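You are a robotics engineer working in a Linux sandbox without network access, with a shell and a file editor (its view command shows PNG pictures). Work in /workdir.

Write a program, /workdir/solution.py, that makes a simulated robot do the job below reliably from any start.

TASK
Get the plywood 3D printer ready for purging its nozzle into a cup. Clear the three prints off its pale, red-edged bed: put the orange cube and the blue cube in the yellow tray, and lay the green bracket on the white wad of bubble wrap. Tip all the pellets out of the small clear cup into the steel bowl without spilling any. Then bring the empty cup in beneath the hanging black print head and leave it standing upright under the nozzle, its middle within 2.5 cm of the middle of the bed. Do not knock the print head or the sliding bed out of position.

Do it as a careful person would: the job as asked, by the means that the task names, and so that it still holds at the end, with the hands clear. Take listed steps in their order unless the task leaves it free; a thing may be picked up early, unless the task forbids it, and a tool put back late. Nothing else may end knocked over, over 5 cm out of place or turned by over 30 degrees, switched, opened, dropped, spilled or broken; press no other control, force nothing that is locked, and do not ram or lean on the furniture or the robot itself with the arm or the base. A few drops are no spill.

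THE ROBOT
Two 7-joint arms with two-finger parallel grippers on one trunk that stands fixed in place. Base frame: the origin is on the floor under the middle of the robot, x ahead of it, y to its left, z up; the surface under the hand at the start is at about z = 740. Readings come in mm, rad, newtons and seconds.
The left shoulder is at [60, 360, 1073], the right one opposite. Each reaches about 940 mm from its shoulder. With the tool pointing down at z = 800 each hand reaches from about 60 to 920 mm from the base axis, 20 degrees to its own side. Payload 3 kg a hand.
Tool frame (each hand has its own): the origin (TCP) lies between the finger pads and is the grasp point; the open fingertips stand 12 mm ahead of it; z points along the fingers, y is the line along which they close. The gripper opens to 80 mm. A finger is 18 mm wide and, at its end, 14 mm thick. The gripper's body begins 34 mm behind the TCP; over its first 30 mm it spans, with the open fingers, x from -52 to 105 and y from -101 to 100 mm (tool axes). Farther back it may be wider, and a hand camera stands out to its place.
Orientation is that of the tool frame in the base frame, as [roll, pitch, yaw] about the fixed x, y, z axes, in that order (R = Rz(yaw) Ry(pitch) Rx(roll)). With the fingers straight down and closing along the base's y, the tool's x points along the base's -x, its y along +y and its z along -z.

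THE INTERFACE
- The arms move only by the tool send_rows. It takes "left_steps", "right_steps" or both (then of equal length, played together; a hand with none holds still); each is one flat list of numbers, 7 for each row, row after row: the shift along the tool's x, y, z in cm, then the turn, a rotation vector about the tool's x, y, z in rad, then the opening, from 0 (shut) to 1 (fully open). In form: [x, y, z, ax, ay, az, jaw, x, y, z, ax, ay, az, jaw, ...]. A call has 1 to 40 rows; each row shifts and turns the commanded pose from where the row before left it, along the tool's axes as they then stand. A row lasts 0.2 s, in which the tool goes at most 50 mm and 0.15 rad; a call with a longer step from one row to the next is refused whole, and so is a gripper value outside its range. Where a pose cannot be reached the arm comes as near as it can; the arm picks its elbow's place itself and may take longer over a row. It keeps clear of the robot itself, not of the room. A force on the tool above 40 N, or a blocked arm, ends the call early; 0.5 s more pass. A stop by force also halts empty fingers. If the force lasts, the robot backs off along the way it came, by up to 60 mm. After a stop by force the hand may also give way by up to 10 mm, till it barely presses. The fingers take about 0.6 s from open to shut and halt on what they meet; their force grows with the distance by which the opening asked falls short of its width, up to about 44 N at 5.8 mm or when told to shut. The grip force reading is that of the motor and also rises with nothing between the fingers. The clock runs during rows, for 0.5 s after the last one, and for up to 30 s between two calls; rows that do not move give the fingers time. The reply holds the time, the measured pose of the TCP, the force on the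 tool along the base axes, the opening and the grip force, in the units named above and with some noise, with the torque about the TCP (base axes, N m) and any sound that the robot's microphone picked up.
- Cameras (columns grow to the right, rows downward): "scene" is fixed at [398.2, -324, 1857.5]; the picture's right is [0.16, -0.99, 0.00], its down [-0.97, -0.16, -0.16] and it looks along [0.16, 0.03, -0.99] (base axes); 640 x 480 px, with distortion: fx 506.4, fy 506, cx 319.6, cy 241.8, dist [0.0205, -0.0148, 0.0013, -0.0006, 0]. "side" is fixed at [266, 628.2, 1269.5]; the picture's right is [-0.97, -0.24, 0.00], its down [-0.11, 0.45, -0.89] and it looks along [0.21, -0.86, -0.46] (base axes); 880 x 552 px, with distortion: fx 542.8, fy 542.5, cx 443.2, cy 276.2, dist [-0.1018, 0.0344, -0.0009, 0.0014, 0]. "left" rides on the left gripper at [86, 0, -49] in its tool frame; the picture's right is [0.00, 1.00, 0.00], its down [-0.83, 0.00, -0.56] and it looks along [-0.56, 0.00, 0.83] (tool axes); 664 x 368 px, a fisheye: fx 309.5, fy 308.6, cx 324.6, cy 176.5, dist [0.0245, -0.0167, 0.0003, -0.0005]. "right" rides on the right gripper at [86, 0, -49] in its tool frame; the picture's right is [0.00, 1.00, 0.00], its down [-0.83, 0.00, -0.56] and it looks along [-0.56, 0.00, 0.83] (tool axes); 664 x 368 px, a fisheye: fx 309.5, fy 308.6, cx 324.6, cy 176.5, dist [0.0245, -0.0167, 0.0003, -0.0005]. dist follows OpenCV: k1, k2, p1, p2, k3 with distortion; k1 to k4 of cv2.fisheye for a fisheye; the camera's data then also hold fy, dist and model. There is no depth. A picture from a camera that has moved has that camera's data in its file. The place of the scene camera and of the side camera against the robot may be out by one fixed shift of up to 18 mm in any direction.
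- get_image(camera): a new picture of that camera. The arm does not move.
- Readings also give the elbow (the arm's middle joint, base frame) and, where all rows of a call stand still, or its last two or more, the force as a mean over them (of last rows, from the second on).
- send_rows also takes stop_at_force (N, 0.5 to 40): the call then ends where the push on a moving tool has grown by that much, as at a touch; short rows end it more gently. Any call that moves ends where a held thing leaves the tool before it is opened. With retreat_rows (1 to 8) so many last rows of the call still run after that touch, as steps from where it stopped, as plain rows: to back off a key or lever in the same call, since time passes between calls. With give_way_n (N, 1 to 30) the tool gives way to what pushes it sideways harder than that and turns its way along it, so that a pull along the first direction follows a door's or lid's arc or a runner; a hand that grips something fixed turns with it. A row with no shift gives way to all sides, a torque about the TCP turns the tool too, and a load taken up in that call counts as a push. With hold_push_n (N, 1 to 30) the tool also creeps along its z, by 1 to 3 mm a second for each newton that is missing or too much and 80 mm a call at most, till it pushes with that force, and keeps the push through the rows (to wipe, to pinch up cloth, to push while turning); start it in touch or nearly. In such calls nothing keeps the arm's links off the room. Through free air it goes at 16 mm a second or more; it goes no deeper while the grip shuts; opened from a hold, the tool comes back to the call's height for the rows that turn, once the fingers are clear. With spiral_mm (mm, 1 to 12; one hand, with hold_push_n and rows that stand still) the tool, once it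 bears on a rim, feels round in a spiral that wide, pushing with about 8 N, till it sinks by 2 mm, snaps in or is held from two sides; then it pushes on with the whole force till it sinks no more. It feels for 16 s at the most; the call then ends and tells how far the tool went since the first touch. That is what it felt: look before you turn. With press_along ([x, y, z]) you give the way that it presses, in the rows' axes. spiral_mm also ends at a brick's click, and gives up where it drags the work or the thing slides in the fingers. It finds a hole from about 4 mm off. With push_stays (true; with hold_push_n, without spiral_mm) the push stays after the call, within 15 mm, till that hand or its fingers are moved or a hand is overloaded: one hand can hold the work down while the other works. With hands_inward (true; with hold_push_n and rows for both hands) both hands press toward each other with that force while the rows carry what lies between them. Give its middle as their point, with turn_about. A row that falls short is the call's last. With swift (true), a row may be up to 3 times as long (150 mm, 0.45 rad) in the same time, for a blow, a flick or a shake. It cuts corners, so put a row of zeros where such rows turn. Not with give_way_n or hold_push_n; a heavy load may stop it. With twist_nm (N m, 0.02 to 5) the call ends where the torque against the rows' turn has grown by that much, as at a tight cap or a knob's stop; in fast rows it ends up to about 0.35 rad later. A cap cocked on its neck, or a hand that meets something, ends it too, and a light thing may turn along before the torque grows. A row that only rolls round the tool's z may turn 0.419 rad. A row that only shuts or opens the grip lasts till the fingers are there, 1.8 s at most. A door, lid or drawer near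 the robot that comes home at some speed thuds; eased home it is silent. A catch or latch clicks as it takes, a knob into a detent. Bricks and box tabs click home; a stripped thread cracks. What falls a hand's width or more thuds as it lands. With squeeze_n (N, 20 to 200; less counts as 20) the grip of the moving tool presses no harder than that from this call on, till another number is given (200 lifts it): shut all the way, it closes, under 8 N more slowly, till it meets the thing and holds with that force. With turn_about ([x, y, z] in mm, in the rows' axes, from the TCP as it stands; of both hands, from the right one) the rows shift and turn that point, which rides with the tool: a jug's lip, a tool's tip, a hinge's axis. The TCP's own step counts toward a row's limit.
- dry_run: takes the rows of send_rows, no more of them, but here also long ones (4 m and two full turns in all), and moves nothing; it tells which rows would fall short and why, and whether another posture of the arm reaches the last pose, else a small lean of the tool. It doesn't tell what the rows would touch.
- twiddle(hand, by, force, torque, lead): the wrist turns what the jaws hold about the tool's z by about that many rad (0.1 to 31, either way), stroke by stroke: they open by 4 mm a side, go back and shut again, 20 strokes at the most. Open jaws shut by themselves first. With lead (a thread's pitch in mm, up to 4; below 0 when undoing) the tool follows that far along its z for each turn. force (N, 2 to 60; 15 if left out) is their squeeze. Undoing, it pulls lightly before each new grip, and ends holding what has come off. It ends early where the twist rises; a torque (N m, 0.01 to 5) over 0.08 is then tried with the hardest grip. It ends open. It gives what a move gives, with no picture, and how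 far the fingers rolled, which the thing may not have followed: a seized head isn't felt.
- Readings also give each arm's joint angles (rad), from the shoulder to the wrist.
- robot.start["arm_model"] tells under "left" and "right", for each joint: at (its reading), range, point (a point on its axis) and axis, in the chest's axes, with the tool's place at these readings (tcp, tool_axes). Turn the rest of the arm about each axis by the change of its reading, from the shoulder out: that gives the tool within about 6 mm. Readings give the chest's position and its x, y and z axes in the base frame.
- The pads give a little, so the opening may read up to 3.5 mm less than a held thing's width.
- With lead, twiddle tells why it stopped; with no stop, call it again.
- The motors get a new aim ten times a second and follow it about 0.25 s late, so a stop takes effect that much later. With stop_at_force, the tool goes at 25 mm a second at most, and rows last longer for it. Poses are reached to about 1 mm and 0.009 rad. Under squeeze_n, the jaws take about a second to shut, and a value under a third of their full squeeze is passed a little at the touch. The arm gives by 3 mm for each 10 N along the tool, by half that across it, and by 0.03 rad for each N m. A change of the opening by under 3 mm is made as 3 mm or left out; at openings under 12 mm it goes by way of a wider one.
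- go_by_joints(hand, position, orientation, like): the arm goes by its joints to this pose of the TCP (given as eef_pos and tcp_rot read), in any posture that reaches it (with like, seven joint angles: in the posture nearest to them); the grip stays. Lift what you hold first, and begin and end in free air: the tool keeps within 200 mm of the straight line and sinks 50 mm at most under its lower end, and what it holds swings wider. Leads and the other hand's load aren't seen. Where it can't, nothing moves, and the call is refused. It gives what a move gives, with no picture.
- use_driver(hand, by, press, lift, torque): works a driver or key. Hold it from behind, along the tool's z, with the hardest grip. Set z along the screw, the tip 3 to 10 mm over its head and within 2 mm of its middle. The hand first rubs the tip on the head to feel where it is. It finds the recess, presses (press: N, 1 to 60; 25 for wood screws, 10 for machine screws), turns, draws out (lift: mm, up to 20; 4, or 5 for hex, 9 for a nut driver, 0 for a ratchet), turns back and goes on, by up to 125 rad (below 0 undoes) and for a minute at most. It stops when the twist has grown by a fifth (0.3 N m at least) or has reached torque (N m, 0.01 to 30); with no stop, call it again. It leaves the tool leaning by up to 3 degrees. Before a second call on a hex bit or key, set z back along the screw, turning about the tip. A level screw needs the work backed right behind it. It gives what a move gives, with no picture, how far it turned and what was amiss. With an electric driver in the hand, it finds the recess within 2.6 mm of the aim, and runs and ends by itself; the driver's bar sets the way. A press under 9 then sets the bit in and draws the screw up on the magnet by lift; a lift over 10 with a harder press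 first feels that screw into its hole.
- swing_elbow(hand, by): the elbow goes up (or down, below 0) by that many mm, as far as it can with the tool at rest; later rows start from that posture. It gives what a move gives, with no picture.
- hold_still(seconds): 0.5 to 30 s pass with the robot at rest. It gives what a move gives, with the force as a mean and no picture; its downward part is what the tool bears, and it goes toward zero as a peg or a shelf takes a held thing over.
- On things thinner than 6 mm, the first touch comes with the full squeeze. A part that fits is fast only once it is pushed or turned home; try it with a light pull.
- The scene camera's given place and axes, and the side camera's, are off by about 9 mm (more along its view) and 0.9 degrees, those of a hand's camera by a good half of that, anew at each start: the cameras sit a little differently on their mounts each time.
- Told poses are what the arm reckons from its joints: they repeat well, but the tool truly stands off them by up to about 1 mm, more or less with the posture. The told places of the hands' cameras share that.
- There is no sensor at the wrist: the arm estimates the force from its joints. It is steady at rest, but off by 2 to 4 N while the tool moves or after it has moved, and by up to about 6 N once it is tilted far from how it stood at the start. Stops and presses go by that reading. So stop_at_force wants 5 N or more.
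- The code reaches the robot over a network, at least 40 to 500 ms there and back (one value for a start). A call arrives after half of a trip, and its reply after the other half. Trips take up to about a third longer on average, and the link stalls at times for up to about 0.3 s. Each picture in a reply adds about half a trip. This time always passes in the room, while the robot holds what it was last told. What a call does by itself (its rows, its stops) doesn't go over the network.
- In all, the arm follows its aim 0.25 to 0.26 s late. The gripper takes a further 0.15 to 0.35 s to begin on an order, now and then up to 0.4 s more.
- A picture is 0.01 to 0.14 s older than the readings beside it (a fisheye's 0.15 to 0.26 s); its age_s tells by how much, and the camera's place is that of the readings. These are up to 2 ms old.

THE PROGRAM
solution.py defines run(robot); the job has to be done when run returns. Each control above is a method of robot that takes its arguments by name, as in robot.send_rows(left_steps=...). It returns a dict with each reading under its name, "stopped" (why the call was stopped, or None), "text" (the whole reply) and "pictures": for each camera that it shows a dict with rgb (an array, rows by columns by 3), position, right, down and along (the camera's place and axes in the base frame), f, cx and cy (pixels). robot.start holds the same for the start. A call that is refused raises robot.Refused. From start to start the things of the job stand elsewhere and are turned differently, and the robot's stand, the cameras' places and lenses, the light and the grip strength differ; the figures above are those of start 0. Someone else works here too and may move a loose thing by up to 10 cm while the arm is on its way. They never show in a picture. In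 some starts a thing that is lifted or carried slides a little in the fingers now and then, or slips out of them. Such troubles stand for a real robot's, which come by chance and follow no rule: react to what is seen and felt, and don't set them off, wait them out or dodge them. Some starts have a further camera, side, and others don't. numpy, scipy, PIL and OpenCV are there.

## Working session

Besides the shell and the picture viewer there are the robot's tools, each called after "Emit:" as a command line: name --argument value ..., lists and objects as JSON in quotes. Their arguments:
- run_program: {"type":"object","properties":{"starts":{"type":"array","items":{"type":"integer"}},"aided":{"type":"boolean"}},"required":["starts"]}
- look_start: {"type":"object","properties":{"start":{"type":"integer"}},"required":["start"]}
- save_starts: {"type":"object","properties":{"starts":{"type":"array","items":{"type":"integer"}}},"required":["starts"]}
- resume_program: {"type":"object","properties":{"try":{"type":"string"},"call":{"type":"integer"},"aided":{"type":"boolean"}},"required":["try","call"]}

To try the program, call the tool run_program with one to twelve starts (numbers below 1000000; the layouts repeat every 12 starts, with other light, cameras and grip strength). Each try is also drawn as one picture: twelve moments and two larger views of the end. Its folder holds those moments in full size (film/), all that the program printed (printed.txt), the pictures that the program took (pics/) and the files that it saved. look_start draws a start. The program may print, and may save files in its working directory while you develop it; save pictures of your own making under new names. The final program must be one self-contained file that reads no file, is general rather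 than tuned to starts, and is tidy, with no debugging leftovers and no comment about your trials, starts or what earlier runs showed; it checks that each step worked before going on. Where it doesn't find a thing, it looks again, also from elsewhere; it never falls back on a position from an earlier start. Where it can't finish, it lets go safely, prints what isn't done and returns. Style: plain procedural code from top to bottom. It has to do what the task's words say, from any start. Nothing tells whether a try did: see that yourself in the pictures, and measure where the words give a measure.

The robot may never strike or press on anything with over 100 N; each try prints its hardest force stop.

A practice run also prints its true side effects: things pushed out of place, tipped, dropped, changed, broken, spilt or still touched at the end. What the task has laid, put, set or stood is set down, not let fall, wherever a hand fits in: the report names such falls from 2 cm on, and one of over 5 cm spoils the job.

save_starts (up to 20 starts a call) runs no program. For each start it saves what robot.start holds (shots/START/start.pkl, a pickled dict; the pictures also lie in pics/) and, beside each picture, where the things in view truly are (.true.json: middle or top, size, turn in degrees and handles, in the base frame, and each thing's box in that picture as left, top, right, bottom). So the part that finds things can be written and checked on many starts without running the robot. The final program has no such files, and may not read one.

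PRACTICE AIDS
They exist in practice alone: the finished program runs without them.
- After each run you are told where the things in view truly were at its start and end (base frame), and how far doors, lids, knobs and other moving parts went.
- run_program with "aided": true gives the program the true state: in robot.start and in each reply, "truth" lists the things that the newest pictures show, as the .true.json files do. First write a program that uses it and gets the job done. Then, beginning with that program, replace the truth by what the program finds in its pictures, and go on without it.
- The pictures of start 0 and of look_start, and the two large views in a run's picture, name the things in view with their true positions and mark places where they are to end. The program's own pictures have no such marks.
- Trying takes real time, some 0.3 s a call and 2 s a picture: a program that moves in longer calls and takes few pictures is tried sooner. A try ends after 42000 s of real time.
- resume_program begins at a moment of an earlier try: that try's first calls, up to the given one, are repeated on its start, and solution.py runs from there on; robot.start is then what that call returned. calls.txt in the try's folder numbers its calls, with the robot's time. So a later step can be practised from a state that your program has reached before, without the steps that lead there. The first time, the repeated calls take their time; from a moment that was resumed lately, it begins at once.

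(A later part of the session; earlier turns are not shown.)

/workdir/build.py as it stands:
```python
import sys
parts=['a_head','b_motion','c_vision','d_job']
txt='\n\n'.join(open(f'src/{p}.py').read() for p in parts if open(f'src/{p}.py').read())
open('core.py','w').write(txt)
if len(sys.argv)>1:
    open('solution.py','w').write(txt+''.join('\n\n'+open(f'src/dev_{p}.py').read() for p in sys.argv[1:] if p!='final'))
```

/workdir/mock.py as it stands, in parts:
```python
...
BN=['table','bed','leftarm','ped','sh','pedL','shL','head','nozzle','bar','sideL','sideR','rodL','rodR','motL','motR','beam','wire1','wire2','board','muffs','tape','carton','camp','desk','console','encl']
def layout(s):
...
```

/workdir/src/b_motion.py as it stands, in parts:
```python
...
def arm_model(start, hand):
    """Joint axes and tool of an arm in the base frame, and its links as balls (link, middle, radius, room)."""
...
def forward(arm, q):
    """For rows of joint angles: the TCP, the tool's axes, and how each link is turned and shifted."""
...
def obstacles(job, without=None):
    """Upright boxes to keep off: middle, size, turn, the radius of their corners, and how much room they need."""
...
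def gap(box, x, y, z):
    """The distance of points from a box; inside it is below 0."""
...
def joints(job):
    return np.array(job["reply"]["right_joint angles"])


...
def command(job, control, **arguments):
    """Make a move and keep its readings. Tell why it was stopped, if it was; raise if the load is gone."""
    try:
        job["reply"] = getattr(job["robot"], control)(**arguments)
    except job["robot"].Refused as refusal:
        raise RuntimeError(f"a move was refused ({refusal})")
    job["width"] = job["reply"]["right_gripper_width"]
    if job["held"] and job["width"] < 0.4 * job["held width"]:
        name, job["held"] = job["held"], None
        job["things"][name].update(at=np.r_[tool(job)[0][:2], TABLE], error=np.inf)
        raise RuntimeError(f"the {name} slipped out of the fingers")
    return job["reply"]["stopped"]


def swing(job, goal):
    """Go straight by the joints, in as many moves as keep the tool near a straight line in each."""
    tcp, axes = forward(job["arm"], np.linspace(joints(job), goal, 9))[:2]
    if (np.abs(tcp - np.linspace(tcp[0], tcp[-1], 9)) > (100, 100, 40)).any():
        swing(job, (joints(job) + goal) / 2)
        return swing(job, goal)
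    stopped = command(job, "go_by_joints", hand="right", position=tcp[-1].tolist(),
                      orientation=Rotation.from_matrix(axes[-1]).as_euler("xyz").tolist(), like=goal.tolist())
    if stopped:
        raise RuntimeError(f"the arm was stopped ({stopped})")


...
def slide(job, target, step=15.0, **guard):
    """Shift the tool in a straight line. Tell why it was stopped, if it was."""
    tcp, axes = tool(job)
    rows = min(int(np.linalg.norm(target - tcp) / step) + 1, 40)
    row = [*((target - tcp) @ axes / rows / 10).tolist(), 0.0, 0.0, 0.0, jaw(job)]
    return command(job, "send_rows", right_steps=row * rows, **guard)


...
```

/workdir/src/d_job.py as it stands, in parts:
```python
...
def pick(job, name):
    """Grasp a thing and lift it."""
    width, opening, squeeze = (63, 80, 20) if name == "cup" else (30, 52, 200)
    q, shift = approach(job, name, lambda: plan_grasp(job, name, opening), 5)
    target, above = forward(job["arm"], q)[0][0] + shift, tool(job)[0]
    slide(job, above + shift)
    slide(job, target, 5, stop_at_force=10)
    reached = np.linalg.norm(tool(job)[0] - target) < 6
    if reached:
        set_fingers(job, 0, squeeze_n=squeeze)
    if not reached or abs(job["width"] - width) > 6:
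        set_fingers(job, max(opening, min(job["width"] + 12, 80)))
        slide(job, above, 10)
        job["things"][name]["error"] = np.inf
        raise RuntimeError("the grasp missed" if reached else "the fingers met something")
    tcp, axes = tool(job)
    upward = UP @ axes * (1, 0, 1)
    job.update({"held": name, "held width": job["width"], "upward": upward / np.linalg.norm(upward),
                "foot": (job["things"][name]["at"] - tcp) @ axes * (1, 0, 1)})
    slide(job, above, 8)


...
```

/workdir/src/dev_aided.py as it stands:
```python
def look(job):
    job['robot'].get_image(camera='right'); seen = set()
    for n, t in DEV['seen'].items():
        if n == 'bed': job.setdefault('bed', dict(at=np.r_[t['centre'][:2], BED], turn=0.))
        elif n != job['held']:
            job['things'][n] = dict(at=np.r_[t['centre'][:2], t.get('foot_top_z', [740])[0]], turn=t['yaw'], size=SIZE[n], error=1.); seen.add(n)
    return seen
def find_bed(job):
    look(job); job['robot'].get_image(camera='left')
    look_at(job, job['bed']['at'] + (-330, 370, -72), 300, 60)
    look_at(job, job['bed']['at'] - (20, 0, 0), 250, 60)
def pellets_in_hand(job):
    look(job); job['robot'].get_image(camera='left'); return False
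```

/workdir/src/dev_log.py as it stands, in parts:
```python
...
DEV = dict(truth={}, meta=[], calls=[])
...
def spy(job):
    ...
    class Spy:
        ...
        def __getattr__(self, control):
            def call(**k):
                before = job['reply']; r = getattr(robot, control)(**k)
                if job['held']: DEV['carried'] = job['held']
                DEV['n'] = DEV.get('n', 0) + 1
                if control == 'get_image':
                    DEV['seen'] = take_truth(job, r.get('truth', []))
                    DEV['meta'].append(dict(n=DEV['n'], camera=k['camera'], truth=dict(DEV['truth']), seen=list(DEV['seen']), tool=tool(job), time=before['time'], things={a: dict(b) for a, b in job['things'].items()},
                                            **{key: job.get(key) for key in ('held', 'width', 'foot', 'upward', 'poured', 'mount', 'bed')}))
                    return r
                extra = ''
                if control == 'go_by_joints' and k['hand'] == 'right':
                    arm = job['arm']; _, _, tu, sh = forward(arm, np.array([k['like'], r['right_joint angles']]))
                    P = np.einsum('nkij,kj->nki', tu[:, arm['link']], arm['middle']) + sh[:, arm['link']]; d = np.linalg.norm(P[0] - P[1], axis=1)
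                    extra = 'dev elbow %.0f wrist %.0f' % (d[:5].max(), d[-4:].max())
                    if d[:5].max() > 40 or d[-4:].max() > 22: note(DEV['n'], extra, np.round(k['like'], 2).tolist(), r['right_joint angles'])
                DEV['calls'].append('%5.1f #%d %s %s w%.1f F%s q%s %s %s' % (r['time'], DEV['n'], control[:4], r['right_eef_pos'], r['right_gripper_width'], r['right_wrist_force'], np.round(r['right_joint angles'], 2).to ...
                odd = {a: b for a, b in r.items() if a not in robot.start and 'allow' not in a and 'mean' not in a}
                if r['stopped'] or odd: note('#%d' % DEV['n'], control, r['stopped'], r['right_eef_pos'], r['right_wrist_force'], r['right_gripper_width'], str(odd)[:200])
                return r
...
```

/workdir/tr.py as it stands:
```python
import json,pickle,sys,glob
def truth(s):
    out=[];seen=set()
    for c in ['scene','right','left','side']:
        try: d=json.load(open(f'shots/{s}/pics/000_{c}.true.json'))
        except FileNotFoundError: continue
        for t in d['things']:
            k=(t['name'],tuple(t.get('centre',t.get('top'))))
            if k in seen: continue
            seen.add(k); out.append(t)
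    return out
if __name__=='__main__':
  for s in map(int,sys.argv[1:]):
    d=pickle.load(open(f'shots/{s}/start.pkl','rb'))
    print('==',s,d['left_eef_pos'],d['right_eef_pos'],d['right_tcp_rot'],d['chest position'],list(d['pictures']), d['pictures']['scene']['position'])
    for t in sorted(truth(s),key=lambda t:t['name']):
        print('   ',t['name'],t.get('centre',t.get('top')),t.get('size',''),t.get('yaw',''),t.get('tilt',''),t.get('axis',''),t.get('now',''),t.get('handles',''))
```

View /workdir/runs/007_start4/film.png

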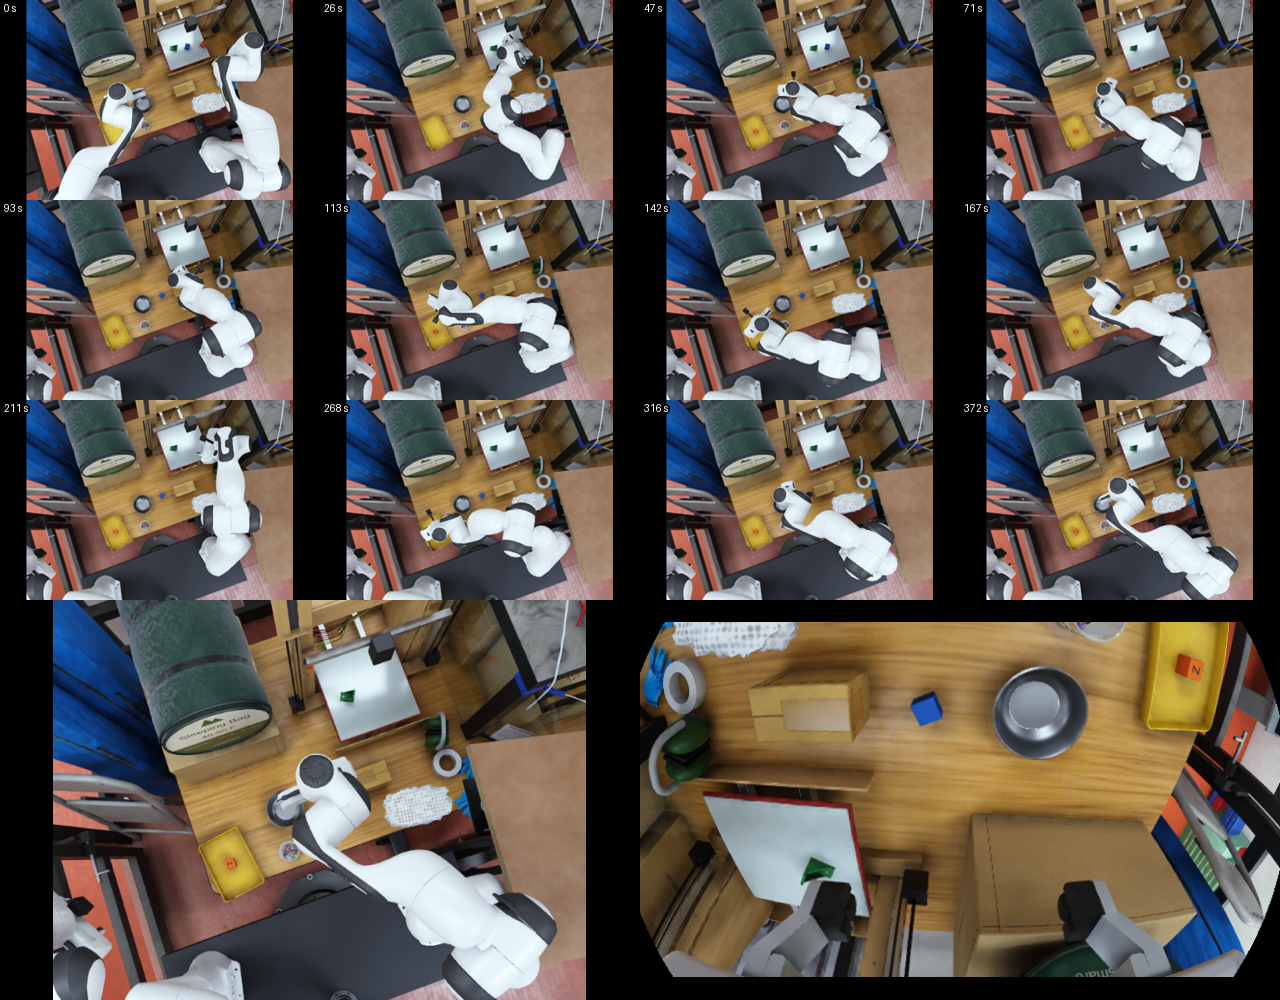

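```bash
cd /workdir
cat > z2.py <<'E'
from mock import *
def balls(arm,q):
    hand=np.array(C.HAND); tcp,axes,tu,sh=C.forward(arm,q)
    return np.concatenate([np.einsum("nkij,kj->nki",tu[:,arm["link"]],arm["middle"])+sh[:,arm["link"]],tcp[:,None]+hand[:,:3]@axes.transpose(0,2,1)],1),np.r_[arm['radius'],hand[:,3]]
if __name__=='__main__':
    st=pickle.load(open('shots/8/start.pkl','rb')); bed,W=layout(8); arm=C.arm_model(st,'right')
    B=C.obstacles(dict(bed=dict(at=bed,turn=0),things=W,held='bracket'))
    q0=np.array([0.23,0.28,-0.45,2.34,-0.21,0.45,1.28]); q1=np.array([-0.47,-0.21,-0.02,2.82,-0.18,0.88,-3.39]); qs=np.array([-0.241,-0.023,-0.204,2.683,0.62,0.545,-2.046])
    print('part',(qs-q0)/(q1-q0))
    for q in [*np.linspace(q0,q1,9),qs]:
        P,r=balls(arm,q[None]); G=np.array([C.gap(b,*P[0].T)-r for b in B]); i,k=np.unravel_index(G.argmin(),G.shape)
        D=np.linalg.norm(P[0,5:11,None]-P[0,None,15:],axis=2)-r[5:11,None]-r[15:]
        print(q,BN[i] if i<len(BN) else i,k,G.min().round(),(P[0,k]-bed*[1,1,0]).round(),'wrist',(P[0,14]-bed*[1,1,0]).round(),'self',D.min().round())
E
python3 z2.py; grep -n "#52" runs/007_start8/printed.txt | cut -c1-600; sed -n 50,54p runs/007_start8/calls.txt; ls runs/007_start8/film
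```

```text
part [ 0.67  0.62  0.57  0.71 27.67  0.22  0.71]
[ 0.23  0.28 -0.45  2.34 -0.21  0.45  1.28] head 39 44.0 [-127.   61. 1097.] wrist [-214.   57. 1073.] self 74.0
[ 0.14  0.22 -0.4   2.4  -0.21  0.5   0.7 ] head 39 58.0 [-147.   43. 1097.] wrist [-235.   45. 1079.] self 75.0
[ 0.06  0.16 -0.34  2.46 -0.2   0.56  0.11] muffs 15 61.0 [-195.  -77.  943.] wrist [-256.   35. 1084.] self 82.0
[-0.03  0.1  -0.29  2.52 -0.2   0.61 -0.47] muffs 15 57.0 [-182.  -82.  936.] wrist [-277.   27. 1090.] self 82.0
[-0.12  0.04 -0.24  2.58 -0.2   0.67 -1.05] console 50 60.0 [-298.  -79.  955.] wrist [-299.   21. 1096.] self 88.0
[-0.21 -0.03 -0.18  2.64 -0.19  0.72 -1.64] console 50 55.0 [-283. -104.  948.] wrist [-321.   16. 1101.] self 88.0
[-0.29 -0.09 -0.13  2.7  -0.19  0.77 -2.22] muffs 50 38.0 [-265. -100.  934.] wrist [-343.   13. 1105.] self 93.0
[-0.38 -0.15 -0.07  2.76 -0.18  0.83 -2.81] muffs 50 39.0 [-258.  -69.  919.] wrist [-365.   12. 1108.] self 94.0
[-0.47 -0.21 -0.02  2.82 -0.18  0.88 -3.39] console 33 26.0 [-354.  -85.  984.] wrist [-387.   13. 1110.] self 98.0
[-0.24 -0.02 -0.2   2.68  0.62  0.55 -2.05] desk 41 -6.0 [-326.  -84. 1131.] wrist [-340.    4. 1088.] self 82.0
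5: 92.2 #52 go_by_joints stopped (right hand): the arm was blocked; the commanded pose is now the measured one [434.5, -517.5, 878.7] [0.7, -1.5, 0.7] 30.0 {'the right wrist leant on something, up to 18 N': '', 'stops so far': 1, 'stopped (right hand)': 'the arm was blocked; the commanded pose is now the measured one'}
50 90.2 s send_rows
51 92.2 s send_rows
52 97.3 s go_by_joints
53 99.4 s go_by_joints
54 101.9 s go_by_joints
00_0s.png
01_11s.png
02_35s.png
03_46s.png
04_59s.png
05_74s.png
06_90s.png
07_104s.png
08_118s.png
09_134s.png
10_160s.png
11_176s.png
```

```bash
cd /workdir && cat > z3.py <<'E'
from z2 import *
st=pickle.load(open('shots/8/start.pkl','rb')); bed,W=layout(8); arm=C.arm_model(st,'right')
q0=np.array([0.23,0.28,-0.45,2.34,-0.21,0.45,1.28]); q1=np.array([-0.47,-0.21,-0.02,2.82,-0.18,0.88,-3.39]); qs=np.array([-0.241,-0.023,-0.204,2.683,0.62,0.545,-2.046])
Q=np.r_[np.linspace(q0,q1,11),[qs]]; p,T=C.forward(arm,Q)[:2]
for a,b in zip(p,T): print(a.round(),'z',b[:,2],Ro.from_matrix(b).as_euler('ZYX',degrees=True).round())
E
python3 z3.py; grep -h "dev elbow" runs/007_start*/log.txt | grep go_b | sed 's/.*dev elbow//' | awk '{print $3}' | sort -n | awk '{a[NR]=$1} END{print NR,a[int(NR/2)],a[int(NR*.9)],a[int(NR*.98)],a[NR-2],a[NR-1],a[NR]}'; sed -n '/Bracket onto/,/#52/p' runs/007_start8/log.txt | cut -c1-170
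```

```text
[ 581. -495.  878.] z [ 0.06 -0.23 -0.97] [ 106.   14. -180.]
[ 555. -503.  876.] z [ 0.01 -0.19 -0.98] [ 131.    9. -173.]
[ 528. -508.  876.] z [-0.04 -0.16 -0.99] [ 155.    2. -171.]
[ 501. -513.  877.] z [-0.08 -0.13 -0.99] [ 179.   -5. -172.]
[ 474. -516.  878.] z [-0.12 -0.1  -0.99] [-156.   -9. -177.]
[ 447. -517.  879.] z [-0.16 -0.08 -0.98] [-130.   -9.  176.]
[ 420. -518.  881.] z [-0.2  -0.05 -0.98] [-105.   -6.  169.]
[ 393. -518.  882.] z [-0.24 -0.03 -0.97] [-81.   1. 166.]
[ 366. -518.  884.] z [-0.28 -0.   -0.96] [-57.   9. 166.]
[ 339. -516.  885.] z [-0.32  0.02 -0.95] [-32.  16. 171.]
[ 311. -514.  886.] z [-0.35  0.04 -0.93] [  -6.   21. -180.]
[ 435. -517.  879.] z [ 0.15  0.27 -0.95] [-119.   18. -180.]
272 2 5 8 19 106 227
--- Bracket onto the wad
 80.7 #44 send [349.0, 80.5, 818.3] w51.9 F[-0.3, 0.4, 0.0] q[0.01, 0.68, 0.86, 2.18, -0.16, 0.68, 1.27]  
    plan_grasp [105.8 -13.8  -0.3  18.6   0.4]
 83.0 #45 go_b [432.2, -241.3, 857.8] w51.9 F[-0.3, 0.9, 0.5] q[-0.1, 0.03, 0.41, 2.68, -0.1, 0.56, 1.21] dev elbow 0 wrist 1 
 85.2 #46 go_b [582.0, -496.8, 880.6] w51.9 F[-0.8, 1.5, 0.3] q[0.22, 0.28, -0.45, 2.34, -0.21, 0.45, 1.28] dev elbow 1 wrist 1 
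 86.1 #48 send [582.0, -496.4, 880.3] w51.9 F[-0.6, 1.8, 0.4] q[0.23, 0.28, -0.45, 2.34, -0.21, 0.45, 1.28]  
 88.6 #49 send [583.4, -500.7, 830.9] w51.9 F[-1.5, 0.8, 1.5] q[0.18, 0.41, -0.41, 2.32, -0.16, 0.34, 1.26]  
 90.2 #50 send [583.5, -500.6, 831.0] w30.0 F[-1.5, 0.7, 1.5] q[0.18, 0.41, -0.41, 2.33, -0.16, 0.34, 1.26]  
 92.2 #51 send [582.2, -496.6, 880.9] w30.0 F[-1.3, -0.2, -0.7] q[0.23, 0.28, -0.45, 2.34, -0.21, 0.45, 1.28]  
    plan_setting [353.8  -7.5 -21.2   2.8]
 92.2 52 dev elbow 63 wrist 106 [-0.47, -0.21, -0.02, 2.82, -0.18, 0.88, -3.39] [-0.241, -0.023, -0.204, 2.683, 0.62, 0.545, -2.046]
 97.3 #52 go_b [434.5, -517.5, 878.7] w30.0 F[0.7, -1.5, 0.7] q[-0.24, -0.02, -0.2, 2.68, 0.62, 0.55, -2.05] dev elbow 63 wrist 106 stopped (right hand): the arm was bloc
```

```bash
cd /workdir
python3 - <<'E'
s=open('src/b_motion.py').read()
a=s.index('def swing'); b=s.index('    stopped = command(job, "go_by_joints", hand="right"')
s=s[:a]+'''def swing(job, goal):
    """Go straight by the joints, in moves so short that the tool shifts and tilts evenly and a load gathers no speed."""
    tcp, axes = forward(job["arm"], np.linspace(joints(job), goal, 9))[:2]
    course = np.c_[tcp, axes[:, 2]]
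    uneven = (np.abs(course - np.linspace(course[0], course[-1], 9)) > (100, 100, 40, 0.05, 0.05, 0.05)).any()
    if uneven or job["held"] and np.linalg.norm(tcp[-1] - tcp[0]) > 140:
        swing(job, (joints(job) + goal) / 2)
        return swing(job, goal)
'''+s[b:]
s=s.replace('''    job["width"] = job["reply"]["right_gripper_width"]
    if job["held"] and job["width"] < 0.4 * job["held width"]:''','''    job["width"], stopped = job["reply"]["right_gripper_width"], job["reply"]["stopped"]
    if job["held"] and (job["width"] < 0.4 * job["held width"] or "left the tool" in str(stopped)):''').replace('''    return job["reply"]["stopped"]
''','''    return stopped
''')
open('src/b_motion.py','w').write(s)
s=open('src/d_job.py').read()
s=s.replace('''    slide(job, above + shift)
''','''    if np.linalg.norm(shift) > 2:
        slide(job, above + shift)
''')
open('src/d_job.py','w').write(s)
s=open('src/dev_log.py').read()
s=s.replace("and 'mean' not in a}","and 'mean' not in a and 'stop' not in a}")
open('src/dev_log.py','w').write(s)
s=open('src/dev_aided.py').read()
s=s.replace("seen = set()\n","seen = set()\n    DEV['blind'] = DEV.get('blind', 0) + (not DEV['seen']); assert DEV['blind'] < 3, 'truth is empty'\n")
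open('src/dev_aided.py','w').write(s)
E
python3 build.py log aided && python3 mock.py 7 9
```

```text
== 7 Done.
  calls 115 sim 188 cpu 11 g177,-20,5 s295,2 g321,42,-1 s14,-11 g11,42,4 s205,-1 g101,-48,0 p251,1!0.2 s141,0 
    [':rows:desk 0.44', 'grasp3:rows:sideL 0.21', 'grasp3:rows:sideL 0.21', 'grasp3:rows:sideL 0.21']
== 8 Done.
  calls 114 sim 190 cpu 6 g359,39,-7 s21,-1 g4,34,-6 s25,-10 g286,12,-0 s181,6 g42,-48,0 p236,1 s136,0 
    []
== 9 Done.
  calls 104 sim 170 cpu 8 g92,-8,-4 s247,-3 g220,-10,12 s190,-1 g211,-4,-0 s180,9!0.2 g16,-47,0 p232,15 s147,0 
    ['pour4:go:carton 0.47', 'pour4:go:carton 0.47']
```

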